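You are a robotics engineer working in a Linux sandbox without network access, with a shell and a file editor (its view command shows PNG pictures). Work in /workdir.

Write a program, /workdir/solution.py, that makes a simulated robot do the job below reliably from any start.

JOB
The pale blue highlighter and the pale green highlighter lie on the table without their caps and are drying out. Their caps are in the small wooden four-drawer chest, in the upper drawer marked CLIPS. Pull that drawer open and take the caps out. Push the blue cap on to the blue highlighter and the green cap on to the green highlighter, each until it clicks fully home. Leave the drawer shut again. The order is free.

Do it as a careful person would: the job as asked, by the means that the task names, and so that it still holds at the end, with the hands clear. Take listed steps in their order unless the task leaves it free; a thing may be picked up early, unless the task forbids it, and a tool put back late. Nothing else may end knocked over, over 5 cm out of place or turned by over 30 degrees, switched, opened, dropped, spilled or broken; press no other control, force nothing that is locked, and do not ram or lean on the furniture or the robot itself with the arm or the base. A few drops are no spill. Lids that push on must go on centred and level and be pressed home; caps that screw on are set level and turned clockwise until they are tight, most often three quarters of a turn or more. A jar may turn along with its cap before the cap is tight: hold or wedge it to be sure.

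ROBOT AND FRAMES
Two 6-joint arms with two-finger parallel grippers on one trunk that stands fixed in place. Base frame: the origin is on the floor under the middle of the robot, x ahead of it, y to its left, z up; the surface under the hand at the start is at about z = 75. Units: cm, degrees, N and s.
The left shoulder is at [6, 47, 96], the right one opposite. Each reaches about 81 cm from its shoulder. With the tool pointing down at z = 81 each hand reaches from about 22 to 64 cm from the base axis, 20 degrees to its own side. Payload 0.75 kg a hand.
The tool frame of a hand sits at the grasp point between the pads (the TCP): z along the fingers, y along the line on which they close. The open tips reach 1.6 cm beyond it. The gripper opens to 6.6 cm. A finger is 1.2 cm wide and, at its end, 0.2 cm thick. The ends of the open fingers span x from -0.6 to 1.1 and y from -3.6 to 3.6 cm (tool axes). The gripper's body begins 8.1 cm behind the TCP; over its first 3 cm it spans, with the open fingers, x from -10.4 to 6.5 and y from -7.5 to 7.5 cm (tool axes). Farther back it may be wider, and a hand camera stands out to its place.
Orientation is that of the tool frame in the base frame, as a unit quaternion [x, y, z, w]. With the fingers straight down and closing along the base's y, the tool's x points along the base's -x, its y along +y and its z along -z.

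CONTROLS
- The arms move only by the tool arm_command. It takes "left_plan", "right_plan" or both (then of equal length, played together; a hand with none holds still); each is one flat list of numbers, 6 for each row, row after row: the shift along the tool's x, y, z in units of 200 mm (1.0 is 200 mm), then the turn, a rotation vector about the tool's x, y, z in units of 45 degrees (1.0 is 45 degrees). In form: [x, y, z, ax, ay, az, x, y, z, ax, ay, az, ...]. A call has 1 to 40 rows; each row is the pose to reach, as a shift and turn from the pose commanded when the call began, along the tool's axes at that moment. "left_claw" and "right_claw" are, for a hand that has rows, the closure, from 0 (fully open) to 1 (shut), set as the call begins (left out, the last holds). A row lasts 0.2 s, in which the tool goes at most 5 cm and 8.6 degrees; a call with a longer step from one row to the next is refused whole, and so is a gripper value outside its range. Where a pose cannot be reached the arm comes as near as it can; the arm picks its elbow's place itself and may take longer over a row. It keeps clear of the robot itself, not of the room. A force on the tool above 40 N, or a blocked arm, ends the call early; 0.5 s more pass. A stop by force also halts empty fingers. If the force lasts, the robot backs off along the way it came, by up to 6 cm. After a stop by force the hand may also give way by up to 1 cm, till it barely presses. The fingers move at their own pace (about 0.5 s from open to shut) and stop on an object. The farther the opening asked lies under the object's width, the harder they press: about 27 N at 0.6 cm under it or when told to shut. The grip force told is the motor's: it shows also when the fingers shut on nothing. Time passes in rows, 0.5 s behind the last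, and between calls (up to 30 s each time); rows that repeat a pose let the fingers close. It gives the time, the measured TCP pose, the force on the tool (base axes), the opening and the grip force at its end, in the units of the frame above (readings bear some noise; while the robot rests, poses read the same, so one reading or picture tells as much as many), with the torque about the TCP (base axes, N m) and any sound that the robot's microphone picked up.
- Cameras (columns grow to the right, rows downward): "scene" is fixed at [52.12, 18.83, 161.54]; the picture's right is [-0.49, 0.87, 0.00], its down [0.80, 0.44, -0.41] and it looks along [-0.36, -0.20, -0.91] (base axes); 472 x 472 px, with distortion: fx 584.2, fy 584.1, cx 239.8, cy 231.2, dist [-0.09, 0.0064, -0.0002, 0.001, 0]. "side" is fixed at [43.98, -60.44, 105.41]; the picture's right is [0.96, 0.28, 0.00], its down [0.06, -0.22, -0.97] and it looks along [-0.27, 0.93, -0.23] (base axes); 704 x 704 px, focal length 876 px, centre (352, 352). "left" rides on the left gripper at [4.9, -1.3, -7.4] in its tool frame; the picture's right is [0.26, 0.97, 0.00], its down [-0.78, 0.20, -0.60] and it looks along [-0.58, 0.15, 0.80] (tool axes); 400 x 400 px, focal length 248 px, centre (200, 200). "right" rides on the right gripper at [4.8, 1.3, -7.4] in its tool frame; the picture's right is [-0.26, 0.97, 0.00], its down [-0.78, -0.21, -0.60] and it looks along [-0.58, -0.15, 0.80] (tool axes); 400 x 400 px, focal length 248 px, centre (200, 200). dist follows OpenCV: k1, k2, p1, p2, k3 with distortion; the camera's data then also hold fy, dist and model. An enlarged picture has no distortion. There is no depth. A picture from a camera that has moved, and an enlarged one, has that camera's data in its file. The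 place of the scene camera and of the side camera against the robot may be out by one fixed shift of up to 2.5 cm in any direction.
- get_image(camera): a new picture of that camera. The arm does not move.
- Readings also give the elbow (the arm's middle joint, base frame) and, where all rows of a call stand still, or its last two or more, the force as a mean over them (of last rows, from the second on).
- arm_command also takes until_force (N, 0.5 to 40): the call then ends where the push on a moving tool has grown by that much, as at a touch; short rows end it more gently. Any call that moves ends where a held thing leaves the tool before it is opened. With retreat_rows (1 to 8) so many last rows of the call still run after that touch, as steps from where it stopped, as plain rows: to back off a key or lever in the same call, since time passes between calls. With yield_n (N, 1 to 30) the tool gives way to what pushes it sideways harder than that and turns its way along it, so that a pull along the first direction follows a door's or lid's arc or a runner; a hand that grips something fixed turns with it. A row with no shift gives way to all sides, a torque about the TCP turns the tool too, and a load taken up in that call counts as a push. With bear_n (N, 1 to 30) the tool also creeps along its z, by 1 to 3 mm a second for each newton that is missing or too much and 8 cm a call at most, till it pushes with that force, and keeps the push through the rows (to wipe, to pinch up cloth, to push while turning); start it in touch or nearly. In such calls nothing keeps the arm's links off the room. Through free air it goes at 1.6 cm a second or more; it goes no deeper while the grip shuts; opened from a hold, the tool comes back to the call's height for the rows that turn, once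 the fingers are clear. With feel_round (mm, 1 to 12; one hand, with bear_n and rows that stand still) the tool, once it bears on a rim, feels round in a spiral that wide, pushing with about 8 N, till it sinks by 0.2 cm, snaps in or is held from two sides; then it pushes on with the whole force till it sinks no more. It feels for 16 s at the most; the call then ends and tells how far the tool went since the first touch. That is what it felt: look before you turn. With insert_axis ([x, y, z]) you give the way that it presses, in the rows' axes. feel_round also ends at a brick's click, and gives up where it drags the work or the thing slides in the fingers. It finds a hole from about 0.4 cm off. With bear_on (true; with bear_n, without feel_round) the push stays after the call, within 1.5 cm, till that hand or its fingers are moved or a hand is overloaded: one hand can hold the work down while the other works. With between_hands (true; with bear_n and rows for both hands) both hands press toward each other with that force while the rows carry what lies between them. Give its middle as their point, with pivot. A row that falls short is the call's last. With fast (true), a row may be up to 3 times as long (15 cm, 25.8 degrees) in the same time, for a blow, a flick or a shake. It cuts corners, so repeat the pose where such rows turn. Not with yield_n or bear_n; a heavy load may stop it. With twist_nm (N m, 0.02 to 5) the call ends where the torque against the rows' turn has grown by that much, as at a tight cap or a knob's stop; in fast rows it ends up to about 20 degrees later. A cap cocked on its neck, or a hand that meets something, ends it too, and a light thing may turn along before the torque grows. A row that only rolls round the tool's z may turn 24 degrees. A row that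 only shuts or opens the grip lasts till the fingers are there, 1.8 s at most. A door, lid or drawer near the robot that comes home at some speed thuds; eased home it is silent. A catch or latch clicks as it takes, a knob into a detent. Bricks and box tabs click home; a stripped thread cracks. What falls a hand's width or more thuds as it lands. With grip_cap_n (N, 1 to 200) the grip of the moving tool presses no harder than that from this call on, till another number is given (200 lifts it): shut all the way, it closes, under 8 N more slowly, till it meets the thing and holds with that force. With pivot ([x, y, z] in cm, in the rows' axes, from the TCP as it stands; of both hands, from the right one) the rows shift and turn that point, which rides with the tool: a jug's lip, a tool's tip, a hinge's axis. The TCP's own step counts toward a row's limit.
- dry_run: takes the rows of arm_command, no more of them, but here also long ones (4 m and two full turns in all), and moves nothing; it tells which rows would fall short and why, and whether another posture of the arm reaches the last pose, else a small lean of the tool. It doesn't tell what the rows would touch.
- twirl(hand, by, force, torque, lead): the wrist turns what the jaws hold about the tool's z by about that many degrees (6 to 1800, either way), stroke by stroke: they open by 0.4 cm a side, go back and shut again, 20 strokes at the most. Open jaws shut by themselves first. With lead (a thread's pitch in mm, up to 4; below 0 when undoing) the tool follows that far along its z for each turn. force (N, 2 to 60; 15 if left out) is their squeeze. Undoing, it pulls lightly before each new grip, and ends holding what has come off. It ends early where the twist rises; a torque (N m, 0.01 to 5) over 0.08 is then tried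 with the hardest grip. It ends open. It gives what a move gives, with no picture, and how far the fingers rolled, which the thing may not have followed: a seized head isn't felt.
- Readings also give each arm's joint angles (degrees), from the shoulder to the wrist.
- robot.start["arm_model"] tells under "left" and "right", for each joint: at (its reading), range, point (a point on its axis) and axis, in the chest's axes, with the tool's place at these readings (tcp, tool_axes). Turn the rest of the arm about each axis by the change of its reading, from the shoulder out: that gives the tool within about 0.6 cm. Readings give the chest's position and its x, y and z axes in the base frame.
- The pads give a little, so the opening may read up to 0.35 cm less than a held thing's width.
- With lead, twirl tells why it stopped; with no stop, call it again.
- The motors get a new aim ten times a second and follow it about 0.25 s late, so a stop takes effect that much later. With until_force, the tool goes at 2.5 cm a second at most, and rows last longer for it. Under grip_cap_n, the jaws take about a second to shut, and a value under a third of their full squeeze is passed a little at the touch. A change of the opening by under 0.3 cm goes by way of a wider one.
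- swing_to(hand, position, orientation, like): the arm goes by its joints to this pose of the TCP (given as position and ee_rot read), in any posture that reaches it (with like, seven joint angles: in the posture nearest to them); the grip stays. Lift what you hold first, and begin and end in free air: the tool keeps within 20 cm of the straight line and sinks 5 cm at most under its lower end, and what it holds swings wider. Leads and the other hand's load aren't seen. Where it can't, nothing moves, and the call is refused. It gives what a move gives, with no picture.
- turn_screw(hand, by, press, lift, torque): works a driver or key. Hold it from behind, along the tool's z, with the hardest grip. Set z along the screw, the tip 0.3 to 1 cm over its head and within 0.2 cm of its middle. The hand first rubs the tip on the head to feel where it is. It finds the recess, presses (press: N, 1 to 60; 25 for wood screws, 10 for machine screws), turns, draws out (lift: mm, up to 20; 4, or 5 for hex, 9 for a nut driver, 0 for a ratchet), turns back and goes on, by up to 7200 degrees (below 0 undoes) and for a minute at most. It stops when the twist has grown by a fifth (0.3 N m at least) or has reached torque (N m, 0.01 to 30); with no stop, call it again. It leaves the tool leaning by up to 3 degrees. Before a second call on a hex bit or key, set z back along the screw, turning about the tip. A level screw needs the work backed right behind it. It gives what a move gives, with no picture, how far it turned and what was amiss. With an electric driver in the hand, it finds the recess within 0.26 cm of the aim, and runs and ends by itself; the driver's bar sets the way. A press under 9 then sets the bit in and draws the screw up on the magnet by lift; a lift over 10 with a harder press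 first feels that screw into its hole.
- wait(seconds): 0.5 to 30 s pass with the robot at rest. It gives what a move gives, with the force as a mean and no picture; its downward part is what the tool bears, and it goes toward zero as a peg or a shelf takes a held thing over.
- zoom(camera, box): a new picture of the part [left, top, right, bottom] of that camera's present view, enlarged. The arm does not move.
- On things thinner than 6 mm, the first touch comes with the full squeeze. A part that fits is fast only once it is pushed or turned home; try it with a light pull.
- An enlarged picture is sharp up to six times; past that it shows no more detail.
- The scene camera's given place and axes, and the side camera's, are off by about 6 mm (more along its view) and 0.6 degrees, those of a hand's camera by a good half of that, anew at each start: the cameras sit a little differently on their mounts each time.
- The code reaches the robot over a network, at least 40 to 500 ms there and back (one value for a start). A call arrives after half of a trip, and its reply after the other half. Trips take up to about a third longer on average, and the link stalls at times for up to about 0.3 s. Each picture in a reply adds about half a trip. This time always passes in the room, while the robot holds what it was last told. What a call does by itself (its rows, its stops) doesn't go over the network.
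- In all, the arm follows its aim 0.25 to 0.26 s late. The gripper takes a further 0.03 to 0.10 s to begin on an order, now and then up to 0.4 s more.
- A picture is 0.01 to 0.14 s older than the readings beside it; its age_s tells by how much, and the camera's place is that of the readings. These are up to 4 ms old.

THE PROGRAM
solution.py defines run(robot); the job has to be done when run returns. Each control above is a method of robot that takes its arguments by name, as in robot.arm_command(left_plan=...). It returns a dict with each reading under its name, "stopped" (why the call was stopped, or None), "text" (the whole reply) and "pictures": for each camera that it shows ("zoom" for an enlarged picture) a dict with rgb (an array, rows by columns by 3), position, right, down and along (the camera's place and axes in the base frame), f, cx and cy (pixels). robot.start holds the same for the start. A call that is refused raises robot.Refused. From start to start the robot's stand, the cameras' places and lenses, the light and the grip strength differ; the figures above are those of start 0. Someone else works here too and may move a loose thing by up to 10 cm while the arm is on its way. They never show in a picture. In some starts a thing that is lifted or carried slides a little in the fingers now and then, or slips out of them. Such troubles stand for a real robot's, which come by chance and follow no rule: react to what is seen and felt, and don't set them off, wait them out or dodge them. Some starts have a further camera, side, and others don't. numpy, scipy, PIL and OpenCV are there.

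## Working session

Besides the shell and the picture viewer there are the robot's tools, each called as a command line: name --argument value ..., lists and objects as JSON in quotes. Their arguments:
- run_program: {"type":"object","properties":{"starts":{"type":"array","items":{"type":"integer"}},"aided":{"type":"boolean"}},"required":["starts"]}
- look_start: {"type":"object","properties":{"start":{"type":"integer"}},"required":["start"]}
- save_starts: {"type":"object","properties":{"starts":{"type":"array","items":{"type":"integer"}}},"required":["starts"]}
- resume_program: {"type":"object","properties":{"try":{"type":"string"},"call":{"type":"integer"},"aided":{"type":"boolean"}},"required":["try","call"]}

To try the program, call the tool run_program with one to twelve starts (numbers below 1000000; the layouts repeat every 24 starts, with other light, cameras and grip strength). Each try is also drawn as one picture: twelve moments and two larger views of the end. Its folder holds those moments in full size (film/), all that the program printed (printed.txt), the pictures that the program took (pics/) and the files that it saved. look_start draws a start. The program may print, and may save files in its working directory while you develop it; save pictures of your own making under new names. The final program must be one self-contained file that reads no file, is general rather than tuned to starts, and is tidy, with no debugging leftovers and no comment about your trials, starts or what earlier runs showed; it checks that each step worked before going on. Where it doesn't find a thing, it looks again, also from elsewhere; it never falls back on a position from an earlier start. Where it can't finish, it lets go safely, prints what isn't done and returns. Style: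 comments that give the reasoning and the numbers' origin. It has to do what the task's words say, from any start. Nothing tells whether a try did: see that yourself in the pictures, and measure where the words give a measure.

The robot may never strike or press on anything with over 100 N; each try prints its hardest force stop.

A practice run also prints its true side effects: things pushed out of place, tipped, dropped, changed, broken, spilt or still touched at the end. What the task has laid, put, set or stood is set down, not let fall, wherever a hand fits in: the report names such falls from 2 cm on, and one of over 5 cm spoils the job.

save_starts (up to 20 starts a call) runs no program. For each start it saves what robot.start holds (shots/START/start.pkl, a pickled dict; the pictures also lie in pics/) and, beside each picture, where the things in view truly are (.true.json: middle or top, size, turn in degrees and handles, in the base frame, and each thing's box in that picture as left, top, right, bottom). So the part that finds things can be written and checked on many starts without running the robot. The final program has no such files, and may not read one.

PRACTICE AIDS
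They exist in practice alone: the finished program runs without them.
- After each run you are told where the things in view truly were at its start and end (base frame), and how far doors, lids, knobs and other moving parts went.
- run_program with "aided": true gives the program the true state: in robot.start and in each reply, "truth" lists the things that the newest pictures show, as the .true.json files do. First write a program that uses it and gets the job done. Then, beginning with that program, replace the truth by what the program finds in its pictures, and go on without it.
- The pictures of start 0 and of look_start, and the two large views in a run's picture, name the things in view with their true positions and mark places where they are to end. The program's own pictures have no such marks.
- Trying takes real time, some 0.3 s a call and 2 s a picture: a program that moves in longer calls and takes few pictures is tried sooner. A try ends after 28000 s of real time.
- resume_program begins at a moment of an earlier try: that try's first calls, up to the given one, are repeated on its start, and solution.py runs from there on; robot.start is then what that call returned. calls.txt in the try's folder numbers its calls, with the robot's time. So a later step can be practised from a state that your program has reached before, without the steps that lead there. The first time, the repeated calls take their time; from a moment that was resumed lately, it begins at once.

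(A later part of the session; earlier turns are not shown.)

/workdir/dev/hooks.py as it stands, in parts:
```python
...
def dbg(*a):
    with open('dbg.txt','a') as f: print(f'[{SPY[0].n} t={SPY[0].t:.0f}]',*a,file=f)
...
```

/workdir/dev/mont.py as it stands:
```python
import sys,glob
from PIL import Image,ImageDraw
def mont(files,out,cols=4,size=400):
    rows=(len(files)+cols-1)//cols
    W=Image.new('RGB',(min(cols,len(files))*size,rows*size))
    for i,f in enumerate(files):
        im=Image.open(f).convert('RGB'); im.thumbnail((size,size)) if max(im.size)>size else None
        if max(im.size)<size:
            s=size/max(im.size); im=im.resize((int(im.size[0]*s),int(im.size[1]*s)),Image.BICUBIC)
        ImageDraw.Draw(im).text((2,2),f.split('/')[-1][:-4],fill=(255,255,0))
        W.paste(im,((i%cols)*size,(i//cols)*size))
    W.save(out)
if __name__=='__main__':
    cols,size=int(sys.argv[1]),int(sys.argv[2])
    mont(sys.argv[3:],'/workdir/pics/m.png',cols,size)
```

```bash
cd /workdir/dev; cat p3_arm.py p5_plan.py
```

```text
# ---------------------------------------------------------------- the arms

class Trouble(Exception):
    """A step did not work out."""


class Arm:
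    """One arm with its hand and camera. Its poses are as its own motors read them, which is up to 2 cm and 6 degrees
    from the truth; so whatever it must meet exactly is found with its own camera from close by."""

    JOINTS = [0, 1, 3, 4, 5, 6]  # the readings' third entry is no joint
    # Degrees by which each joint's aim must lead before it turns down or up. Friction and weight set them, so they
    # change with the posture and are learnt anew from every move; these are their means over the table.
    LEADS = np.array([[-0.17, -1.5, -0.35, -0.1, -0.45, -0.25], [0.13, 0.6, 0.48, 0.3, -0.1, 0.1]])
    STIFFNESS = np.array([3.0, 3.7, 6.0, 1.0, 2.1, 1.0])  # N m for each degree that it leads by more
    SPARE = np.array([15, 15, 33, 15, 15, 22])  # degrees that each joint may need for a correction of 5 cm and 10 degrees
    FULL = 6.6  # the widest opening

    def __init__(self, robot, side, team):
        self.robot, self.side, self.team = robot, side, team
        self.model = {key: np.array(value) for key, value in robot.start["arm_model"][side].items()}
        self.trunk = np.array(robot.start["chest position"], float)
        # The robot stops 5 degrees short of a joint's end and keeps the elbow bent by 15; the aim leads by 2 more.
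        self.limits = self.model["range"][self.JOINTS].T + np.array([[7, 7, 19, 7, 7, 7], [-7] * 6])
        self.note(robot.start)
        self.aim, self.leads, self.first_joints = self.tool, self.LEADS.copy(), self.joints
        self.lens = Picture(robot.start["pictures"][side])
        self.mount = inverse(self.tool) @ self.lens.frame  # the camera's frame in the tool's
        self.still, self.heard = True, ""

    def call(self, control, **arguments):
        """Calls a control of the robot, and lets both arms take note of the reply."""
        try:
            reply = getattr(self.robot, control)(**arguments)
        except self.robot.Refused as refusal:
            raise Trouble(f"the robot refused a call ({refusal})") from refusal
        for arm in self.team:
            arm.heard += str(reply.get("heard", ""))
            if "left_position" in reply:
                arm.note(reply)
                arm.still = control == "wait"
        return reply

    def note(self, reply):
        self.tool = pose(reply[self.side + "_position"], Rotation.from_quat(reply[self.side + "_ee_rot"]).as_matrix())
        self.joints = np.array(reply[self.side + "_joint angles"], float)[self.JOINTS]
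        self.opening = reply[self.side + "_opening"]

    def kinematics(self, joints):
        """The tool's pose at these joint angles, and how it shifts and turns with each."""
        frame, lines = pose(self.trunk), []
        for value, k in zip(joints, self.JOINTS):
            axis, point = unit(self.model["axis"][k]), self.model["point"][k]
            lines.append((frame[:3, :3] @ axis, carry(frame, point)))
            rotation = turn(axis * (value - self.model["at"][k]))
            frame = frame @ pose(point - rotation @ point, rotation)
        tool = frame @ pose(self.model["tcp"], self.model["tool_axes"].T)
        axes, points = np.array(lines).transpose(1, 0, 2)
        return tool, np.vstack([np.radians(np.cross(axes, tool[:3, 3] - points)).T, axes.T])

    def follow(self, path, joints):
        """The joint angles, and their effects on the tool, along a path of poses that begins at these angles."""
        states = []
        for goal in path:
            for _ in range(3):
                tool, effect = self.kinematics(joints)
                joints = joints + np.clip(joint_turns(effect, difference(goal, tool)), -10, 10)
            states.append((joints, effect))
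        return states

    def state(self):
        return self.follow([self.tool], self.joints)[0]

    def spare(self, joints):
        """How far the joints are from their limits, as a share of what a large correction may need."""
        return np.min(np.array([joints - self.limits[0], self.limits[1] - joints]) / self.SPARE)

    def unwinding(self, joints, goal, pace):
        """Poses on which all joints turn evenly to where the first posture would lead, with the hand rolled beforehand."""
        tool, effect = self.kinematics(self.first_joints)
        end = self.first_joints + np.r_[np.zeros(5), heading(goal[:3, 0] @ tool[:3, :3]) * (effect[3:, 5] @ tool[:3, 2])]
        end = (self.follow(line(self.kinematics(end)[0], goal, 8, 12), end)[-1][0] + 180) % 360 - 180
        count = int(np.abs((end - joints) * (2.5 / pace, 2.5 / pace, 2.5 / pace, 1, 1, 1)).sum() / 7) + 2
        return [self.kinematics(between)[0] for between in np.linspace(joints, end, count)]

    def route(self, goal, pace, roundabout=False, start=None):
        """Poses on the way to the goal and the joints' states there; or None. The way is straight, unless a joint's
        stop bars that and a roundabout way is allowed. It begins where the arm is, or at start: (pose, joint angles)."""
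        tool, joints = start or (self.tool, self.joints)
        for straight in (True, False)[:1 + roundabout]:
            path = line(tool, goal, pace, 6) if straight else self.unwinding(joints, goal, pace)
            states = self.follow(path, joints)
            spares = np.array([self.spare(state[0]) for state in states])
            if (spares > min(spares[0] - 0.02, 0)).all() and np.abs(difference(goal, self.kinematics(states[-1][0])[0])).max() < 0.5:
                return path, states
        return None

    def reaches(self, goal, spare=0.0):
        """Whether the arm gets there with that much to spare; and with the wrist bent, or it would move coarsely."""
        route = self.route(goal, 5.0, True)
        return route is not None and min(self.spare(route[1][-1][0]), abs(route[1][-1][0][4]) / 30) > spare

    def legs(self, stops):
        """The poses on the ways from stop to stop; or None."""
        start, paths = (self.tool, self.joints), []
        for stop in stops:
            route = self.route(stop, 2.5, True, start)
            if route is None:
                return None
            start = stop, route[1][-1][0]
            paths.append(route[0])
        return paths

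    def rows(self, aims):
        steps = [inverse(self.aim) @ aim for aim in aims]
        return [float(value) for step in steps for value in np.r_[step[:3, 3] / 20, turn_vector(step[:3, :3]) / 45]]

    def play(self, aims, opening=None, partner_aims=None):
        """Sends poses as rows; and as many for the other arm, if they are given."""
        plans = [(self, aims)] + [(arm, partner_aims) for arm in self.team if partner_aims and arm is not self]
        for first in range(0, len(aims), 40):
            order = {arm.side + "_plan": arm.rows(plan[first:first + 40]) for arm, plan in plans}
            if opening is not None:
                order[self.side + "_claw"] = float(np.clip(1 - opening / self.FULL, 0, 1))
            reply = self.call("arm_command", **order)
            for arm, plan in plans:
                arm.aim = plan[:first + 40][-1]
                if reply["stopped"] or np.linalg.norm(arm.aim[:3, 3] - arm.tool[:3, 3]) > 7:
                    arm.aim = arm.tool  # after a stop, or out of reach, the robot aims where the arm has got to
            if self.aim is self.tool:
                break
        return reply

    def rest(self):
        """Lets the arms come to a stand and reads them again: they creep by a millimetre after a move."""
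        if not self.still:
            self.call("wait", seconds=0.5)

    def strain(self, force, point):
        """The shift and turn of the aim at which the resting arm would bear on the point with that force."""
        effect = self.state()[1]
        load = np.r_[np.degrees(force), np.cross(point - self.tool[:3, 3], force)] / 100
        return effect @ (effect.T @ load / self.STIFFNESS)

    def move(self, goal, pace=2.0, opening=None, roundabout=False):
        """Goes to the goal at so many cm a row. Each joint's aim leads by what the joint needs to move."""
        route = self.route(goal, pace, roundabout)
        if route is None:  # the robot would silently aim at the nearest pose instead, and all later rows would be off
            raise Trouble(f"a pose is out of the {self.side} arm's reach")
        path, states = route
        first, effect = states[0]
        lead, anchor, way, aims = np.clip(self.lag(effect), *self.leads), first, np.zeros(6), []
        for place, (joints, effect) in zip(path[1:], states[1:]):
            going = np.abs(joints - anchor) > 0.04
            way, anchor = np.where(going, np.sign(joints - anchor), way), np.where(going, joints, anchor)
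            lead = np.select([way < 0, way > 0], self.leads, lead)
            aims.append(moved(place, *np.split(effect @ lead, 2)))
        # A row may go 5 cm and 8.6 degrees at most.
        reply = self.play([row for a, b in zip([self.aim] + aims, aims + aims[-1:]) for row in line(a, b, 4.5, 8)[1:]], opening)
        if not reply["stopped"]:
            joints, effect = self.state()
            lag = self.lag(effect)
            # A joint that went shows its lead; one that stayed shows only that its lead is greater.
            shown = (np.abs(joints - first) > 0.1) & going | (way * (lag - lead) > 0)
            self.leads += 0.7 * (lag - self.leads) * (shown & np.array([way < 0, way > 0]))
            self.leads = np.sort(np.clip(self.leads, self.LEADS - 1.5, self.LEADS + 1.5), axis=0)
        return reply

    def lag(self, effect):
        return joint_turns(effect, difference(self.aim, self.tool))

    def push(self, shift, pace=0.5):
        """Shifts the aim itself, so that a force that the hand already exerts is kept."""
        count = int(np.ceil(max(np.linalg.norm(shift) / pace, 1)))
        return self.play([moved(self.aim, np.multiply(shift, k / count)) for k in range(1, count + 1)])

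    def grip(self, opening):
        """Sets the fingers and waits for them: they need up to 0.5 s to begin and 0.5 s to go."""
        if self.play([self.aim] * 5, opening)["stopped"]:  # a stop halts them, and friction alone can set one off
            self.play([self.aim] * 5, opening)

    def relax(self):
        """Sets the aim anew, to one that moves no joint. Rows count from the aim, so this clears any error in our record of it."""
        self.leads = self.LEADS.copy()
        aim = moved(self.tool, *np.split(self.state()[1] @ self.leads.mean(0), 2))
        with suppress(Trouble):  # close to the other hand this is refused, and the aim stays as it is
            self.call("swing_to", hand=self.side, position=aim[:3, 3].tolist(), like=np.insert(self.joints, 2, 0).tolist(),
                      orientation=Rotation.from_matrix(aim[:3, :3]).as_quat().tolist())
            self.aim = aim

    def look(self, at=None):
        """A picture from the hand, enlarged round the given points if there are any."""
        self.rest()
        if at is None:
            data = self.call("get_image", camera=self.side)["pictures"][self.side]
        else:
            self.lens.frame = self.tool @ self.mount
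            data = self.call("zoom", camera=self.side, box=window(self.lens, at))["pictures"]["zoom"]
        picture = Picture(data)
        picture.frame = self.tool @ self.mount
        picture.hidden = [carry(self.tool, solid) for part in fingers(self.opening) for solid in part]
        return picture

    def learn_mount(self, views):
        """Finds where the camera really sits from where the fingers show in views, given as (picture, opening)."""
        camera = self.mount[:3, 3]

        def fingers_frame(x):
            return pose(camera + x[:3], turn(x[3:])) @ pose(-camera)

        def sights(x, margin):
            result = []
            for picture, opening in views:
                ends, roots = fingers(opening)
                own = copy.copy(picture)
                own.frame, own.hidden = self.mount, [carry(fingers_frame(x), root) for root in roots]
                result.append(Sight(own, ends, darkness, 0.08, margin))
            return result

        fit, x = None, np.zeros(6)
        for margin, reaches in ((14, (28, 20, 14, 10)), (6, (10, 6, 4, 3))):
            fit = Fit(sights(x, margin), lambda v: [fingers_frame(v)] * len(views), [0.35] * 6, reaches, x)
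            x = fit.x
        if fit.share.mean() < 0.4:
            return False
        self.mount = inverse(fit.frames[0]) @ self.mount
        return True


def joint_turns(effect, motion):
    return np.linalg.solve(effect.T @ effect + 1e-4 * np.eye(6), effect.T @ motion)


def window(picture, points):
    """The square part of a picture that holds the points, enlarging six times at most."""
    pixels = np.clip(picture.project(np.reshape(points, (-1, 3))), 0, picture.size)
    low, high = pixels.min(0), pixels.max(0)
    size = int(np.clip((high - low).max(), picture.size / 6 + 1, picture.size - 1))
    left, top = np.clip((low + high - size) / 2, 0, picture.size - size).astype(int).tolist()
    return [left, top, left + size, top + size]



# ---------------------------------------------------------------- room for the hands

BODY = box((-10.4, 6.5), (-7.5, 7.5), (-11.1, -8.1))  # the gripper's body, as the robot's data give it
CAMERA = box((3, 7), (-3, 3), (-9.4, -5.6))
WRIST = box((-4.5, 4.5), (-4.5, 4.5), (-26, -11))
STAND = pose(), box((-50, 17.5), (-100, 100), (0, 85))  # the plate that bears the arms, with 1.5 cm added for their error


def hand_points(opening):
    """Points all over a hand, in the tool frame; close together on the fingers, which go into tight places."""
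    points = [box(*np.linspace(part.min(0), part.max(0), count).T) for part, count in ((BODY, 6), (CAMERA, 3), (WRIST, 4))]
    for part in fingers(opening):
        for solid in part:
            levels = solid.reshape(-1, 4, 3)
            rings = np.concatenate([np.linspace(a, b, 8) for a, b in zip(levels, levels[1:])])
            points += [rings.reshape(-1, 3), (rings[:, 1] + rings[:, 3]) / 2]
    return np.vstack(points)


def room(tools, points, obstacles):
    """The least distance of points that ride with any of these poses from obstacles, given as (frame, box)."""
    points, least = np.vstack([carry(tool, points) for tool in tools]), np.inf
    for frame, solid in obstacles:
        local = carry(inverse(frame), points)
        beyond = np.maximum(solid.min(0) - local, local - solid.max(0))
        least = min(least, (np.linalg.norm(np.maximum(beyond, 0), axis=1) + np.minimum(beyond.max(1), 0)).min())
    return least


def hand_boxes(tool):
    return [(tool, part) for part in (BODY, CAMERA, WRIST, box((-2.2, 2.2), (-3.5, 3.5), (-8.1, -2.5)), box((-1, 1.5), (-2, 2), (-2.5, 1.6)))]


def furniture(chest, column, out):
    """The chest with its lower knobs and what stands on it, and its drawer."""
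    drawer = chest @ pose((-out, column, 0))
    return ([(chest, part) for part in (CHEST, box((-2, 0), (-7, 7), (2.5, 4)), box((2, 15), (-12.5, 12.5), (0, 17.5)),
                                        box((4.3, 15), (-12.5, 12.5), (0, 21)))]
            + [(drawer, part) for part in (FRONT, box((-2, 0), (-0.75, 0.75), (9.7, 11.3)), box((0, 12), (-5.5, 5.5), (7.4, 7.6)),
                                           box((0, 12), (-5.5, -5.1), (7.8, 13.5)), box((0, 12), (5.1, 5.5), (7.8, 13.5)))])


def table(height):
    return pose(), box((-100, 200), (-200, 200), (0, height))


def tips_at(point, axes):
    return pose(point - axes @ TIP, axes)


def vantage(arm, target, distance, axes):
    """The pose from which the camera sees the target at that distance, just over the gap between the fingers."""
    camera = arm.mount[:3, 3]
    return pose(target - axes @ (camera + distance * unit(TIP + X - camera)), axes)


def upright(frame):
    return abs(frame[2, 2]) > 0.7


def spread_over(shape):
    return box(*np.linspace(np.vstack(shape).min(0), np.vstack(shape).max(0), 5).T)


def grips(thing, for_joining, side):
    """Ways to take a thing, each as the hand's pose, the width between the pads, and how good it is in itself."""
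    frame = thing.frame
    if upright(frame):
        for spin, lean, roll in box(range(0, 360, 90), (20, 15, 25), (0, -6, 6, -10, 10, -14, 14, -18, 18)):
            axes = frame[:3, :3] @ turn(X * 180 * (frame[2, 2] > 0)) @ turn(Z * spin)
            # Held a little off its middle, a cap close to a wall leaves the fingers more room. So does a roll, but
            # then the pads swing the cap's foot over the floor as they shut.
            tool = tips_at(thing.middle + 0.15 * axes[:, 0], axes @ turn(X * roll) @ turn(-Y * lean))
            yield tool, THIN if spin % 180 else WIDE, 0.2 * tool[1, 0] - 0.2 * (spin % 180 > 0) - 0.02 * abs(roll) - 0.004 * abs(lean - 20), (spin, lean, roll)
        return
    # For the joining, the end that is to meet the other hand goes to the camera's side of the fingers, where it can
    # be seen, and the hand leans away from it, so that the two cameras stay apart.
    middle, short = middle_of(thing.shape)[2], thing.shape is CAP
    if not for_joining:
        spots, spins, leans = middle + np.array([0] if short else [0, -3.2, 3]), (0, 180) + (90, 270) * short, (0, 15, -15, 30, -30)
    elif side == "left":
        spots, spins, leans = (2.4,), (180,), (31,)
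    else:
        spots, spins, leans = (0.7 if short else -1.6,), (0,), (30, 20)
    for (spin, lean, roll), spot in product(box(spins, leans, (0, -10, 10, -20, 20) + (-30, 30) * (not for_joining)), spots):
        axes = turn(Z * (heading(frame[:3, 2]) + spin)) @ turn(X * roll) @ turn(-Y * lean) @ np.diag([1.0, -1.0, -1.0])
        worth = -0.01 * abs(roll) - 0.004 * abs(lean - leans[0]) - 0.3 * (spin % 180 > 0) - 0.05 * abs(spot - spots[0])
        yield tips_at(carry(frame, Z * spot) - Z * 0.3, axes), CAP_LENGTH if spin % 180 == 90 else WIDE, worth, (spin, lean, roll)


def way_up(tool):
    """The way on which a hand comes and leaves: leaning as it does itself, and so clear of a wall beyond its tips."""
    across = unit(tool[:3, 0] * (1, 1, 0))
    return unit(Z - 0.7 * (tool[:3, 2] @ across) * across)


def squared(frame):
    """A thing's frame in the tool's, once the shut pads have centred it and turned its flats parallel to them."""
    normals = np.array([frame[:3, :3] @ turn(Z * facet)[:, 0] for facet in FACETS] + [frame[:3, 2]])
    across = normals[np.abs(normals[:, 1]).argmax()]
    across = across * np.sign(across[1])
    middle = carry(frame, Z * carry(inverse(frame), TIP)[2])
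    return pose(middle * (1, 0, 1), turn(unit(np.cross(across, Y) + 1e-9) * angle(across, Y))) @ pose(-middle) @ frame
```

```bash
cd /workdir; ls runs/032_start129/dbg | head -100 | tr '\n' ' '; cat dev/p4_find.py
```

```text
001_chest.jpg 002_chest.jpg 003_chest.jpg 004_chest.jpg 005_chest.jpg 006_chest.jpg 007_chest.jpg 008_chest.jpg 009_chest.jpg 010_chest.jpg 011_chest.jpg 012_chest.jpg 013_chest.jpg 014_chest.jpg 015_chest.jpg 016_chest.jpg 017_chest.jpg 018_chest.jpg 019_chest.jpg 020_chest.jpg 021_chest.jpg 022_chest.jpg 023_chest.jpg 024_chest.jpg 025_pen.jpg 026_pen.jpg 027_track.jpg 028_track.jpg 029_track.jpg 030_track.jpg 031_held.jpg 032_chest.jpg 033_chest.jpg 034_cap.jpg 035_cap.jpg 036_examine.jpg 037_track.jpg 038_track.jpg 039_track.jpg 040_track.jpg 041_track.jpg 042_track.jpg 043_held.jpg 044_held.jpg 045_held.jpg 046_greet.jpg 047_joint.jpg 048_joint.jpg 049_joint.jpg 050_joint.jpg 051_joint.jpg 052_joint.jpg 053_joint.jpg 054_joint.jpg 055_joint.jpg 056_joint.jpg 057_joint.jpg 058_joint.jpg 059_joint.jpg 060_joint.jpg 061_held.jpg 062_pen.jpg 063_pen.jpg 064_pen.jpg 065_pen.jpg 066_track.jpg 067_track.jpg 068_track.jpg 069_track.jpg 070_held.jpg 071_chest.jpg 072_cap.jpg 073_examine.jpg 074_track.jpg 075_track.jpg 076_track.jpg 077_chest.jpg 078_chest.jpg 079_chest.jpg 080_chest.jpg 081_chest.jpg 082_chest.jpg 083_chest.jpg 084_chest.jpg 085_chest.jpg 086_chest.jpg 087_chest.jpg 088_chest.jpg 089_chest.jpg 090_chest.jpg 091_chest.jpg 092_chest.jpg 093_chest.jpg 094_chest.jpg 095_chest.jpg 096_held.jpg 097_pen.jpg 098_pen.jpg 099_pen.jpg 100_pen.jpg 

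# ---------------------------------------------------------------- finding the chest

def spot_chest(picture):
    """The chest's frame, roughly, where the picture best matches a wooden front with four paper labels; or None."""
    wood = [(0, y, z) for y in (-11.5, -10, -2, 0, 2, 10, 11.5) for z in np.arange(1, 14.1, 1.45)]
    wood += [(0, side * COLUMN + y, LABEL_Z - row + z) for side in (-1, 1) for row in (0, ROW)
             for y in (-2, 2) for z in (-4.5, -1.7, 1.5)]
    paper = [label.mean(0) + (0, y, 0) for label in LABELS for y in np.linspace(-2, 2, 7)]
    beside = [(0, y, z) for y in (-13.7, 13.7) for z in range(0, 13, 2)] + [(-1, y, -0.7) for y in range(-12, 13, 2)]
    points = np.vstack([wood, paper, beside])
    pattern = np.repeat([1.0, 0.3, 0.0], [len(wood), len(paper), len(beside)])
    image = woodness(cv2.GaussianBlur(picture.rgb, (0, 0), 2.5))
    hidden = picture.mask(picture.hidden, 4)
    places = picture.frame[:3, 3] * (1, 1, 0) + box(np.arange(6, 40, 1.0), np.arange(-22, 22, 0.8), TABLE + np.arange(-4, 4.1))
    best, found = 0.62, None
    for yaw in (-20, -10, 0, 10, 20):
        pixels = picture.project(places[:, None] + points @ turn(Z * yaw).T)
        column, row = np.clip(pixels, 0, picture.size - 1).astype(int).transpose(2, 0, 1)
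        score = correlation(image[row, column], pattern, picture.inside(pixels) & ~hidden[row, column])
        if score.max() > best:
            best, found = score.max(), pose(places[score.argmax()], turn(Z * yaw))
    return found


def correlation(values, pattern, seen):
    """Of each row of values with the pattern, over the part seen, and marked down where that part is small."""
    count = seen.sum(-1, keepdims=True) + 1e-6
    a, b = ((v - (v * seen).sum(-1, keepdims=True) / count) * seen for v in (values, pattern))
    return (a * b).sum(-1) / np.sqrt((a * a).sum(-1) * (b * b).sum(-1) + 1e-6) * seen.mean(-1) ** 0.4


def paper(rgb):
    """Paper against wood, with the lettering (strokes of under 9 px) filled in."""
    return cv2.morphologyEx(blueness(rgb), cv2.MORPH_CLOSE, np.ones((9, 9), np.uint8))


def chest_sights(picture, chest, column, out):
    """Sights of the labels and outlines that move with the drawer, and of those that stay with the chest."""
    drawer = chest @ pose((-out, column, 0))
    hidden = [carry(chest, box((0, 17), (-14, 14), (15, 20)))]  # the top has no outline against the table
    if carry(inverse(drawer), picture.frame[:3, 3])[0] < -4:
        moving, fixed = [Sight(picture, [LABEL + Z * LABEL_Z], paper, 0.03)], []
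    else:  # from above, the label is seen edgewise, but the drawer's rims and the front edge of the top show well
        moving = [Sight(picture.without([carry(chest, TOP), carry(drawer, FRONT)]), RIMS, brightness, 0.01)] if out > 1 else []
        fixed = [Sight(picture.without([carry(chest, TOP * (1.1, 1.1, 1) + X)]), [TOP], brightness, 0.01)]
    if out > 1:
        hidden.append(carry(drawer, box((0, out), (-6.3, 6.3), (7.2, 15))))
        moving.append(Sight(picture.without([carry(chest, CHEST)]), [FRONT, TRAY], woodness, 0.015))
    rest = picture.without(hidden)
    labels = [label for label in LABELS if not np.allclose(label.mean(0)[1:], (column, LABEL_Z))]
    return moving, fixed + [Sight(rest, [label], paper, 0.03) for label in labels] + [Sight(rest, [CHEST], woodness, 0.012)]


def fit_chest(picture, chest, column, out, play):
    """The fit of the chest, with its frame last and with how far the upper drawer in that column stands out (.out).

    The chest is believed to be there, give or take 0.9 cm, and the drawer to be out by so much, give or take play.
    """
    knob = pose((0, 0, KNOB_Z))
    for slack in (0.9, 0.4):  # twice, since what hides what depends on the place
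        moving, fixed = chest_sights(picture, chest, column, out)
        start, believed = chest @ pose((-out, column, KNOB_Z)), out

        def place(x):
            drawer = nudged(start, x) @ inverse(knob)
            return [drawer] * len(moving) + [drawer @ pose((believed + x[6], -column, 0))] * len(fixed)

        fit = Fit(moving + fixed, place, [2, 2, 2, 5, 5, 5, play], narrowing(picture, start[:3, 3], slack))
        chest, out = fit.frames[-1], out + fit.x[6]
    # The drawer is what the hand goes for, so a good fit of all the rest must not make up for a bad one of it.
    fit.out, fit.overall = out, min(fit.overall, fit.share[:len(moving)] @ fit.seen[:len(moving)] / max(fit.seen[:len(moving)].sum(), 1))
    show(fit, "chest")
    return fit


def chest_fits(picture, chest, column, out, play):
    """Fits from the belief; then from places within 6 cm of it, since from another posture the arm reads the chest's
    place differently; then, if the drawer may have moved, from all along its travel."""
    yield fit_chest(picture, chest, column, out, play)
    moving, fixed = chest_sights(picture, chest, column, out)
    drawer = chest @ pose((-out, column, 0))
    shifts, axes = grid((6, 6, 3), (0.3, 0.3, 0.75)), toward(picture, carry(drawer, Z * KNOB_Z))
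    scores = sum(weight * sight.scores(frame, shifts @ axes.T, 0.3)
                 for sights, frame, weight in ((moving, drawer, 4), (fixed, chest, 1)) for sight in sights)
    for shift in rivals(shifts, scores, 5):
        yield fit_chest(picture, moved(chest, axes @ shift), column, out, play)
    for other in np.arange(0, TRAVEL + 0.1) if play > 0.3 else ():
        yield fit_chest(picture, chest, column, other, play)


def word_likeness(picture, label, word):
    """How well the ink on a label (given by the frame at its middle) correlates with the word in block letters."""
    ys, zs = np.meshgrid(np.linspace(2.2, -2.2, 132), np.linspace(0.56, -0.56, 34))
    sheet = picture.resample(brightness(picture.rgb), carry(label, np.stack([0 * ys, ys, zs], -1)))
    ink = cv2.morphologyEx(sheet, cv2.MORPH_BLACKHAT, np.ones((9, 9), np.uint8))
    letters = []
    for letter in word:  # the labels are typewritten, so all letters take up the same room
        cell = np.zeros((60, 70), np.uint8)
        cv2.putText(cell, letter, (20, 45), cv2.FONT_HERSHEY_SIMPLEX, 1.4, 255, 3)
        left, top, width, height = cv2.boundingRect(cell)
        margin = max(4, 14 - width // 2)
        letters.append(cv2.resize(cell[top:top + height, left - margin:left + width + margin], (20, 30), interpolation=cv2.INTER_AREA))
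    written = np.pad(np.hstack(letters), 4).astype(np.float32)
    return max(cv2.matchTemplate(cv2.GaussianBlur(ink, (0, 0), 1.5),
                                 cv2.GaussianBlur(cv2.resize(written, (width, height), interpolation=cv2.INTER_AREA), (0, 0), 1.5),
                                 cv2.TM_CCOEFF_NORMED).max() for width in range(70, 120, 2) for height in range(20, 34, 2))


# ---------------------------------------------------------------- finding pens and caps

class Thing:
    """A pen or a cap at some place."""

    def __init__(self, shape, frame, tint=np.nan):
        self.shape, self.frame, self.tint = shape, frame, tint
        self.middle, self.bounds = carry(frame, middle_of(shape)), (frame, np.vstack(shape))
        self.high = self.middle[2] > TABLE + DRAWER_FLOOR / 2  # in the drawer, not on the table


class Seen(Thing):
    """A thing as one picture shows it."""

    def __init__(self, sight, guess, spread, slack):
        picture, shape = sight.picture, sight.solids
        middle = pose(middle_of(shape))
        self.fit = Fit([sight], lambda x: [nudged(guess @ middle, x) @ inverse(middle)], spread,
                       narrowing(picture, carry(guess, middle[:3, 3]), slack))
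        super().__init__(shape, self.fit.frames[0])
        self.share, self.seen = self.fit.share[0], self.fit.seen[0]
        rim = picture.project(carry(self.frame, outline(picture, shape, self.frame)[0]))
        self.whole = self.seen > 0.88 * len(rim) and picture.inside(rim, 5).all()  # else its ends cannot be told apart
        body = picture.rgb[picture.mask([carry(self.frame, shape[0])], -1) & ~sight.blocked]
        body = body[body.max(-1) < 250]  # overexposed parts have lost their hue
        self.tint = np.log(body[:, 2].sum() / body[:, 1].sum()) if len(body) > 8 else np.nan  # blue over green


def middle_of(shape):
    return (np.vstack(shape).min(0) + np.vstack(shape).max(0)) / 2


def end_for_end(shape):
    return pose(middle_of(shape), turn(X * 180)) @ pose(-middle_of(shape))


def swung(thing, yaws):
    """The thing's frame turned about the vertical through its middle."""
    return [pose(thing.middle, turn(Z * yaw)) @ pose(-thing.middle) @ thing.frame for yaw in yaws]


LYING = [turn(Z * yaw) @ turn(Y * 90) for yaw in range(0, 360, 6)]
STANDING = [turn(Z * yaw) for yaw in range(0, 180, 30)]


def search(picture, mask, ground, kinds, measure):
    """The things that rest on the ground (a frame with z up) and fill the mask. Kinds are (shape, ways to rest)."""
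    hidden = picture.mask(picture.hidden, 3)
    mask, things = mask & ~hidden, []
    camera = carry(inverse(ground), picture.frame[:3, 3])
    for _ in range(8):
        pixels = np.argwhere(mask)[:, ::-1]
        pixels = pixels[::max(len(pixels) // 1200, 2)] + 0.5
        rays = np.c_[(pixels - picture.centre) / picture.f, np.ones(len(pixels))] @ (ground[:3, :3].T @ picture.frame[:3, :3]).T
        rays = rays[rays[:, 2] < -0.6 * np.linalg.norm(rays, axis=1)]  # a flatter view tells too little
        if len(rays) < 10:
            break
        filled = np.where(hidden, 0.5, cv2.GaussianBlur(mask.astype(np.float32), (0, 0), 1.0))
        tried = []
        for shape, ways in kinds:
            corners = shape[0][:8] * (0.8, 0.8, 0)
            low, high = np.vstack(shape)[:, 2].min(), shape[0][:, 2].max()
            inner = np.vstack([corners[k % 2::2] + Z * z for k, z in enumerate(np.linspace(low + 0.2, high - 0.2, 8))])
            inner = np.vstack([inner] + [solid.mean(0) for solid in shape[2:] for _ in range(3)]) - middle_of(shape)
            height = -(np.vstack(shape) - middle_of(shape)).dot(ways[0][2]).min()
            places = camera + rays * ((height - camera[2]) / rays[:, 2:])
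            scores = np.array([sample(filled, picture.project(carry(ground, places[:, None] + inner @ axes.T)), 0).mean(-1)
                               for axes in ways])
            # An upright cap fills its patch however it is turned, and a pen nearly so with its ends swapped.
            best = scores.max(1).argmax()
            for way in range(len(ways)) if ways is STANDING else (best, best - len(ways) // 2):
                if scores[way].max() > 0.7:
                    guess = ground @ pose(places[scores[way].argmax()], ways[way]) @ pose(-middle_of(shape))
                    spread = [0.7, 0.7, 0.7, 2, 2, 20] if ways is STANDING else [0.7, 1, 1, 10, 5, 3]
                    tried.append(Seen(Sight(picture, shape, measure, 0.02), guess, spread, 0.6))
        if not tried:
            break
        best = max(tried, key=lambda thing: thing.seen * (thing.share - 0.4))
        if best.share > 0.7 and best.whole:
            things.append(best)
        mask = mask & ~picture.mask([carry(best.frame, solid) for solid in best.shape], 4)
    return things


def standing_out(image, width):
    """By how much each pixel tops its surroundings, for patches up to so many px wide."""
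    return cv2.morphologyEx(image, cv2.MORPH_TOPHAT, cv2.getStructuringElement(cv2.MORPH_ELLIPSE, (int(width) | 1,) * 2))


def on_table(picture):
    """Pens and caps on the table: pale things much brighter than the table on both sides of them."""
    rgb = cv2.GaussianBlur(picture.rgb, (0, 0), 1.0)
    mask = (standing_out(brightness(rgb), 3.8 * picture.f / (picture.frame[2, 3] - TABLE)) > 0.4) & (coolness(rgb) > -0.15)
    return search(picture, mask, pose(Z * TABLE), [(PEN, LYING), (CAPPED, LYING), (CAP, LYING), (CAP, STANDING)], brightness)


def in_drawer(picture, drawer):
    """Caps in the open drawer: what is less wood-coloured than its surroundings, seen through the open top."""
    floor = drawer @ pose(Z * DRAWER_FLOOR)
    scale = picture.f / np.linalg.norm((floor - picture.frame)[:3, 3])  # px to the cm
    image = standing_out(coolness(cv2.GaussianBlur(picture.rgb, (0, 0), 1.2)), 2.8 * scale)
    image *= picture.mask([carry(drawer, box((0.7, TRAVEL), (-5.1, 5.1), (13.5,)))])
    # In the sun a cap tints the wall beside it, and in the shade the wood tints the cap; so no one level suits all.
    caps = [cap for level in (0.28, 0.2, 0.12) for cap in search(picture, image > level, floor, [(CAP, STANDING), (CAP, LYING)], coolness)]
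    caps.sort(key=lambda cap: -cap.share)
    pixels = [picture.project(cap.middle) for cap in caps]
    return [cap for k, cap in enumerate(caps) if all(np.linalg.norm(pixels[k] - better) > 1.3 * scale for better in pixels[:k])]
```

```bash
cd /workdir; d=runs/032_start129/dbg; python3 dev/mont.py 3 500 $d/072_cap.jpg $d/073_examine.jpg $d/074_track.jpg $d/075_track.jpg $d/076_track.jpg $d/077_chest.jpg
```

```text
(no output)
```

View /workdir/pics/m.png

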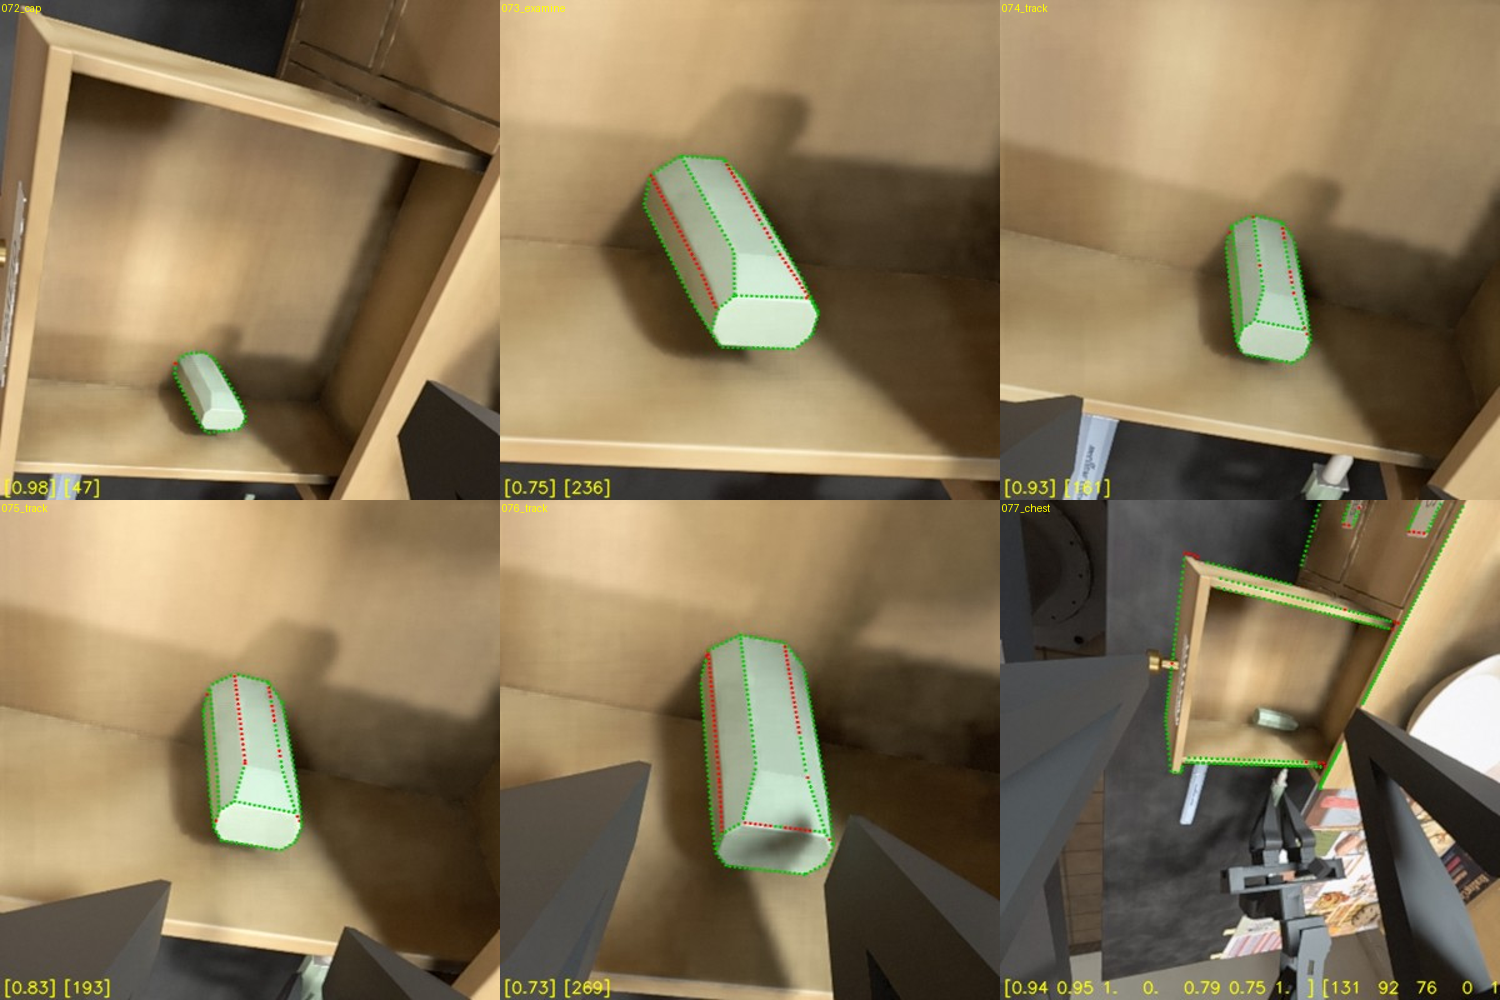

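```bash
cd /workdir/dev; cat > t60.py <<'E'
import glob,re,numpy as np
rows=[]
for d in sorted(glob.glob('/workdir/runs/03[0-9]_*')):
    L=open(d+'/dbg.txt').read().replace('np.float64','').split('\n')
    for i,l in enumerate(L):
        if 'grip left' in l:
            ms=[];tr=[];end=''
            for m in L[i+1:i+30]:
                v=re.findall(r'\[([-\d. e+]+)\]',m.split(']',1)[-1])
                if ' miss ' in m: ms.append(np.array(v[0].split(),float))
                elif ' track ' in m: tr.append(np.array(v[0].split(),float))
                elif 'shut' in m or 'TROUBLE' in m: end=m[-40:] if 'shut' in m else 'TROUBLE'; break
            if len(ms)>=3:
                print(d[-12:],re.sub(r'[() ]','',l.split('left')[1]),'x-miss',np.round([m[0] for m in ms[1:]],2),'drift',np.round(np.diff([t[0] for t in tr]),2), np.round(np.diff([t[1] for t in tr]),2),end.split(']')[-1])
E
python3 t60.py; grep -h TROUBLE ../runs/03[0-2]_*/dbg.txt | sed 's/.*TROUBLE//; s/\[.*//' | sort | uniq -c
```

```text
030_start100 0.0,15.0,-14.0,0.632.9 x-miss [-0.27 -0.29 -0.1   0.12] drift [-0.17 -0.11 -0.07  0.  ] [-0.17 -0.07 -0.17 -0.01]  shut 1.36
030_start100 0.0,20.0,-14.0,0.492.9 x-miss [-0.41 -0.23 -0.03] drift [-0.2  -0.09 -0.13] [-0.27 -0.1  -0.1 ]  shut 1.36
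030_start101 180.0,15.0,-14.0,0.483.4 x-miss [-0.37 -0.18 -0.15 -0.03] drift [-0.29 -0.21 -0.18  0.  ] [-0.85 -0.13 -0.17  0.04]  shut 1.36
030_start101 0.0,20.0,-10.0,0.542.4 x-miss [-0.45 -0.14  0.    0.03] drift [-0.38 -0.1  -0.2   0.05] [-0.59 -0.36 -0.23  0.  ]  shut 1.36
030_start102 0.0,20.0,-14.0,0.512.9 x-miss [0.12 0.1  0.1 ] drift [0.11 0.08 0.1 ] [ 0.12  0.07 -0.02]  shut 1.37
030_start102 180.0,20.0,-10.0,0.512.4 x-miss [0.11 0.16 0.07] drift [0.13 0.11 0.06] [0.01 0.04 0.06]  shut 1.37
030_start103 0.0,15.0,-10.0,0.522.4 x-miss [-0.24  0.01 -0.01] drift [-0.04 -0.02 -0.04] [0.12 0.   0.08]  shut 1.38
030_start103 0.0,20.0,-14.0,0.552.9 x-miss [-0.12 -0.19 -0.08] drift [-0.07 -0.01 -0.03] [0.08 0.05 0.03]  shut 1.38
030_start104 0.0,15.0,-10.0,0.52.4 x-miss [-0.22  0.02  0.08] drift [-0.08  0.01 -0.06] [0.18 0.06 0.13]  shut 1.37
030_start104 0.0,20.0,-14.0,0.482.9 x-miss [-0.03 -0.09  0.01] drift [-0.01 -0.02 -0.01] [0.19 0.11 0.1 ]  shut 1.37
030_start105 0.0,20.0,-14.0,0.543.4 x-miss [ 0.31  0.38  0.29 -0.1  -0.17] drift [ 0.36  0.29  0.22  0.1  -0.12] [ 0.25  0.2   0.15 -0.29  0.27]  shut 1.36
030_start105 180.0,20.0,-14.0,0.463.4 x-miss [ 0.51  0.26  0.31 -0.02] drift [0.36 0.28 0.25 0.04] [ 0.2   0.12  0.18 -0.02]  shut 1.36
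030_start106 0.0,20.0,-14.0,0.53.4 x-miss [-0.3   0.1   0.01 -0.15  0.18] drift [-0.13 -0.1   0.   -0.04  0.06] [-0.08 -0.05 -0.1   0.03 -0.04]  shut 1.35
030_start106 180.0,20.0,-14.0,0.512.9 x-miss [-0.09  0.05 -0.  ] drift [-0.1  -0.07 -0.07] [-0.12 -0.04 -0.03]  shut 1.35
030_start107 180.0,20.0,-14.0,0.513.4 x-miss [0.08 0.03 0.25 0.04] drift [0.14 0.1  0.11 0.01] [ 0.19  0.1   0.11 -0.01]  shut 1.33
030_start107 180.0,20.0,-14.0,0.483.4 x-miss [0.11 0.22 0.08] drift [0.14 0.11 0.1 ] [0.14 0.11 0.1 ]  shut 1.33
030_start108 0.0,15.0,-14.0,0.493.4 x-miss [-0.03 -0.03  0.08] drift [0.09 0.   0.02] [-0.13 -0.14 -0.05]  shut 1.33
030_start108 180.0,20.0,-14.0,0.523.4 x-miss [-0.2   0.08  0.05  0.1   0.09] drift [0.03 0.03 0.   0.   0.01] [-0.23 -0.11 -0.11  0.01 -0.02]  shut 1.33
030_start109 180.0,15.0,-14.0,0.543.4 x-miss [ 0.02  0.08  0.02 -0.1 ] drift [ 0.19  0.05  0.1  -0.07] [ 0.1   0.06  0.1  -0.04]  shut 1.37
030_start109 0.0,20.0,-10.0,0.572.4 x-miss [-0.04  0.16  0.06] drift [0.16 0.09 0.06] [0.11 0.05 0.08]  shut 1.37
030_start110 0.0,15.0,-14.0,0.543.4 x-miss [ 0.31  0.22  0.21 -0.11 -0.1 ] drift [ 0.24  0.26  0.15  0.02 -0.07] [ 0.31  0.2   0.19 -0.01  0.03]  shut 1.36
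030_start110 180.0,20.0,-14.0,0.523.4 x-miss [ 0.08  0.31  0.18 -0.1 ] drift [0.27 0.25 0.13 0.06] [0.17 0.25 0.12 0.01]  shut 1.38
030_start111 0.0,20.0,-14.0,0.53.4 x-miss [ 0.08  0.32  0.2  -0.25 -0.06] drift [ 0.23  0.07  0.1  -0.03  0.04] [ 0.1   0.05  0.01 -0.04 -0.02]  shut 1.35
030_start111 180.0,20.0,-10.0,0.562.4 x-miss [ 0.19  0.33  0.3  -0.34  0.31] drift [ 0.21  0.1   0.11 -0.03  0.04] [ 0.06  0.02  0.01 -0.06  0.03]  shut 1.35
031_start112 0.0,20.0,-10.0,0.462.4 x-miss [-0.61 -0.24 -0.07] drift [-0.32 -0.14 -0.13] [-0.28 -0.24 -0.14]  shut 1.36
031_start113 0.0,15.0,-14.0,0.523.4 x-miss [ 0.16 -0.03  0.1 ] drift [0.03 0.06 0.05] [ 0.19 -0.02  0.06]  shut 1.37
031_start113 180.0,20.0,-10.0,0.572.4 x-miss [-0.    0.04  0.02] drift [0.07 0.09 0.02] [-0.03  0.01  0.  ]  shut 1.37
031_start114 0.0,20.0,-10.0,0.52.4 x-miss [-0.36  0.09 -0.04 -0.07] drift [-0.05 -0.04 -0.05  0.03] [-0.29 -0.11 -0.11 -0.03]  shut 1.34
031_start114 0.0,20.0,-14.0,0.462.9 x-miss [-0.22 -0.06  0.  ] drift [-0.06 -0.03 -0.03] [-0.29 -0.14 -0.11]  shut 1.34
031_start115 0.0,15.0,-14.0,0.543.4 x-miss [-0.27  0.04 -0.12] drift [-0.09 -0.08 -0.01] [0.03 0.   0.05]  shut 1.38
031_start115 180.0,20.0,-10.0,0.542.4 x-miss [-0.09 -0.1  -0.04] drift [-0.04 -0.05 -0.04] [-0.01  0.02  0.01]  shut 1.36
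031_start116 0.0,20.0,-14.0,0.493.4 x-miss [-0.08 -0.05  0.13] drift [-0.05 -0.03  0.01] [-0.05 -0.08 -0.09]  shut 1.34
031_start116 180.0,20.0,-14.0,0.543.4 x-miss [-0.18  0.11 -0.08] drift [-0.04 -0.04 -0.01] [-0.12 -0.02 -0.02]  shut 1.34
031_start117 180.0,20.0,-14.0,0.532.9 x-miss [0.11 0.2  0.15] drift [0.19 0.14 0.1 ] [0.22 0.12 0.09]  shut 1.36
031_start117 180.0,20.0,-10.0,0.482.4 x-miss [ 0.27  0.12  0.23 -0.07] drift [0.22 0.13 0.09 0.  ] [ 0.17  0.07  0.12 -0.01]  shut 1.36
031_start118 0.0,15.0,-14.0,0.562.9 x-miss [-0.38 -0.1   0.03  0.07  0.07] drift [-0.16 -0.04 -0.08  0.01  0.02] [-0.21 -0.11 -0.14  0.01  0.02]  shut 1.34
031_start118 180.0,20.0,-14.0,0.482.9 x-miss [-0.34  0.08  0.07  0.01] drift [-0.14 -0.05 -0.07  0.01] [-0.15 -0.14 -0.17  0.03]  shut 1.34
031_start119 0.0,15.0,-10.0,0.532.4 x-miss [ 0.38  0.23  0.24 -0.15] drift [ 0.17  0.2   0.2  -0.06] [ 0.19  0.05  0.04 -0.01]  shut 1.39
031_start119 0.0,20.0,-10.0,0.562.4 x-miss [0.42 0.24 0.11] drift [0.16 0.13 0.13] [0.13 0.07 0.08]  shut 1.39
031_start120 0.0,20.0,-14.0,0.523.4 x-miss [0.22 0.17 0.06] drift [0.27 0.2  0.19] [0.25 0.11 0.15]  shut 1.37
031_start120 180.0,20.0,-10.0,0.562.4 x-miss [0.12 0.49] drift [0.25 0.24] [0.14 0.12] TROUBLE
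031_start120 180.0,15.0,-18.0,0.063.4 x-miss [ 0.4   0.08  0.3   0.12 -0.02] drift [ 0.29  0.22  0.19  0.02 -0.03] [0.19 0.1  0.11 0.01 0.  ]  shut 1.39
031_start121 0.0,15.0,-14.0,0.543.4 x-miss [0.31 0.17 0.1 ] drift [0.27 0.26 0.21] [0.29 0.05 0.15]  shut 1.36
031_start121 180.0,20.0,-10.0,0.542.4 x-miss [ 0.16  0.37  0.19 -0.07] drift [0.26 0.3  0.17 0.05] [ 0.11  0.11  0.11 -0.06]  shut 1.34
031_start122 180.0,15.0,-14.0,0.483.4 x-miss [-0.08  0.05 -0.05] drift [-0.04 -0.01 -0.03] [-0.13 -0.04 -0.05]  shut 1.37
031_start123 0.0,15.0,-10.0,0.532.4 x-miss [-0.26 -0.06 -0.03] drift [-0.13 -0.06 -0.03] [ 0.03  0.01 -0.03]  shut 1.36
031_start123 0.0,20.0,-14.0,0.522.9 x-miss [-0.27 -0.07  0.12] drift [-0.13 -0.05 -0.07] [0.   0.04 0.  ]  shut 1.36
032_start112 0.0,15.0,-14.0,0.562.9 x-miss [-0.35 -0.06 -0.13] drift [-0.36 -0.11 -0.17] [-0.34 -0.16 -0.1 ]  shut 1.36
032_start112 0.0,20.0,-14.0,0.522.4 x-miss [-0.31 -0.23 -0.08  0.11  0.08] drift [-0.23 -0.18 -0.12 -0.01  0.02] [-0.31 -0.17 -0.14  0.03  0.03]  shut 1.36
032_start122 0.0,20.0,-10.0,0.52.4 x-miss [-0.08  0.02  0.04] drift [ 0.01  0.   -0.04] [-0.16 -0.04 -0.11]  shut 1.33
032_start122 0.0,20.0,-10.0,0.492.4 x-miss [-0.07 -0.01  0.15] drift [ 0.01  0.01 -0.05] [-0.25 -0.09 -0.06]  shut 1.33
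032_start124 0.0,15.0,-14.0,0.542.9 x-miss [-0.33 -0.15 -0.04  0.21 -0.03] drift [-0.22 -0.1  -0.13  0.05 -0.01] [-0.2  -0.09 -0.06 -0.12  0.12]  shut 1.38
032_start124 0.0,15.0,-10.0,0.482.4 x-miss [-0.02 -0.02 -0.19 -0.04 -0.05] drift [-0.13 -0.08 -0.11  0.    0.02] [-0.21 -0.1  -0.05 -0.03  0.02]  shut 1.38
032_start125 0.0,15.0,-14.0,0.593.4 x-miss [-0.44 -0.08 -0.07  0.06] drift [-0.42 -0.12 -0.15  0.04] [-0.57 -0.34 -0.3   0.01]  shut 1.34
032_start125 180.0,20.0,-10.0,0.462.4 x-miss [-0.6  -0.14 -0.1  -0.05] drift [-0.42 -0.08 -0.17  0.04] [-0.57 -0.35 -0.3   0.06]  shut 1.34
032_start126 180.0,20.0,-14.0,0.532.9 x-miss [-0.09  0.3   0.03] drift [0.14 0.08 0.08] [0.2  0.05 0.07]  shut 1.35
032_start126 0.0,20.0,-14.0,0.463.4 x-miss [0.08 0.13 0.05] drift [0.15 0.1  0.06] [0.08 0.05 0.07]  shut 1.35
032_start127 0.0,20.0,-14.0,0.52.9 x-miss [-0.21 -0.2  -0.02] drift [-0.01 -0.04 -0.01] [0.07 0.06 0.04]  shut 1.36
032_start127 0.0,20.0,-14.0,0.442.9 x-miss [-0.05 -0.03 -0.04] drift [-0.01 -0.03 -0.03] [0.1  0.02 0.04]  shut 1.36
032_start128 180.0,15.0,-14.0,0.562.9 x-miss [-0.05  0.01 -0.08 -0.04  0.03] drift [-0.09 -0.02 -0.07  0.    0.01] [ 0.29  0.1   0.15 -0.02 -0.01]  shut 1.35
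032_start128 0.0,20.0,-10.0,0.442.4 x-miss [-0.04  0.    0.19  0.12 -0.15] drift [-0.07 -0.02 -0.04  0.02 -0.02] [ 0.16  0.11  0.14 -0.02 -0.03]  shut 1.35
032_start129 0.0,15.0,-14.0,0.573.4 x-miss [ 0.44  0.38  0.26 -0.13 -0.06] drift [ 0.36  0.38  0.21 -0.03  0.04] [ 0.27  0.12  0.19 -0.04 -0.03]  shut 1.35
032_start129 0.0,20.0,-10.0,0.512.4 x-miss [0.32 0.53] drift [0.27 0.34] [0.15 0.19] TROUBLE
032_start130 0.0,15.0,-10.0,0.522.9 x-miss [-0.13  0.03 -0.02 -0.06] drift [-0.15 -0.09 -0.05 -0.03] [-0.07 -0.01 -0.07 -0.02]  shut 1.35
032_start130 180.0,20.0,-10.0,0.483.4 x-miss [ 0.01 -0.02  0.03] drift [-0.1  -0.07 -0.05] [-0.14 -0.06  0.  ]  shut 1.35
032_start131 0.0,15.0,-14.0,0.483.4 x-miss [0.12 0.14 0.2  0.02] drift [ 0.11  0.1   0.12 -0.01] [0.19 0.09 0.13 0.  ]  shut 1.34
032_start131 180.0,20.0,-10.0,0.462.4 x-miss [ 0.24 -0.    0.26 -0.13] drift [0.18 0.12 0.09 0.01] [ 0.09  0.08  0.06 -0.02]  shut 1.35
032_start132 180.0,15.0,-14.0,0.483.4 x-miss [-0.   -0.04  0.1   0.11 -0.16] drift [0.02 0.06 0.   0.   0.03] [-0.12 -0.11 -0.07 -0.02  0.05]  shut 1.35
032_start132 0.0,20.0,-10.0,0.473.4 x-miss [0.02 0.09 0.11] drift [0.06 0.04 0.03] [-0.23 -0.1  -0.06]  shut 1.35
032_start133 0.0,20.0,-14.0,0.513.4 x-miss [ 0.11  0.17  0.22  0.04 -0.05] drift [ 0.18  0.06  0.13 -0.04 -0.01] [0.07 0.08 0.01 0.01 0.  ]  shut 1.36
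032_start133 180.0,20.0,-10.0,0.412.4 x-miss [ 0.33  0.13 -0.08] drift [0.16 0.1  0.07] [0.09 0.   0.09]  shut 1.36
      1  a pose is out of the left arm's reach 
     11  it is no longer where it was seen 
      1  it slipped out of the right hand 
      2  lost 
      4  slid? 
      2  something is in the fingers' way 
      2  the cameras have lost sight of pen or cap 
      6  the green cap was not found 
      1  the nib does not go into the cap 
      6  the robot refused a call (it found no way there; nothing moved) 
      1  there is no free way for the left arm 
     13  there is no room for the fingers 
```

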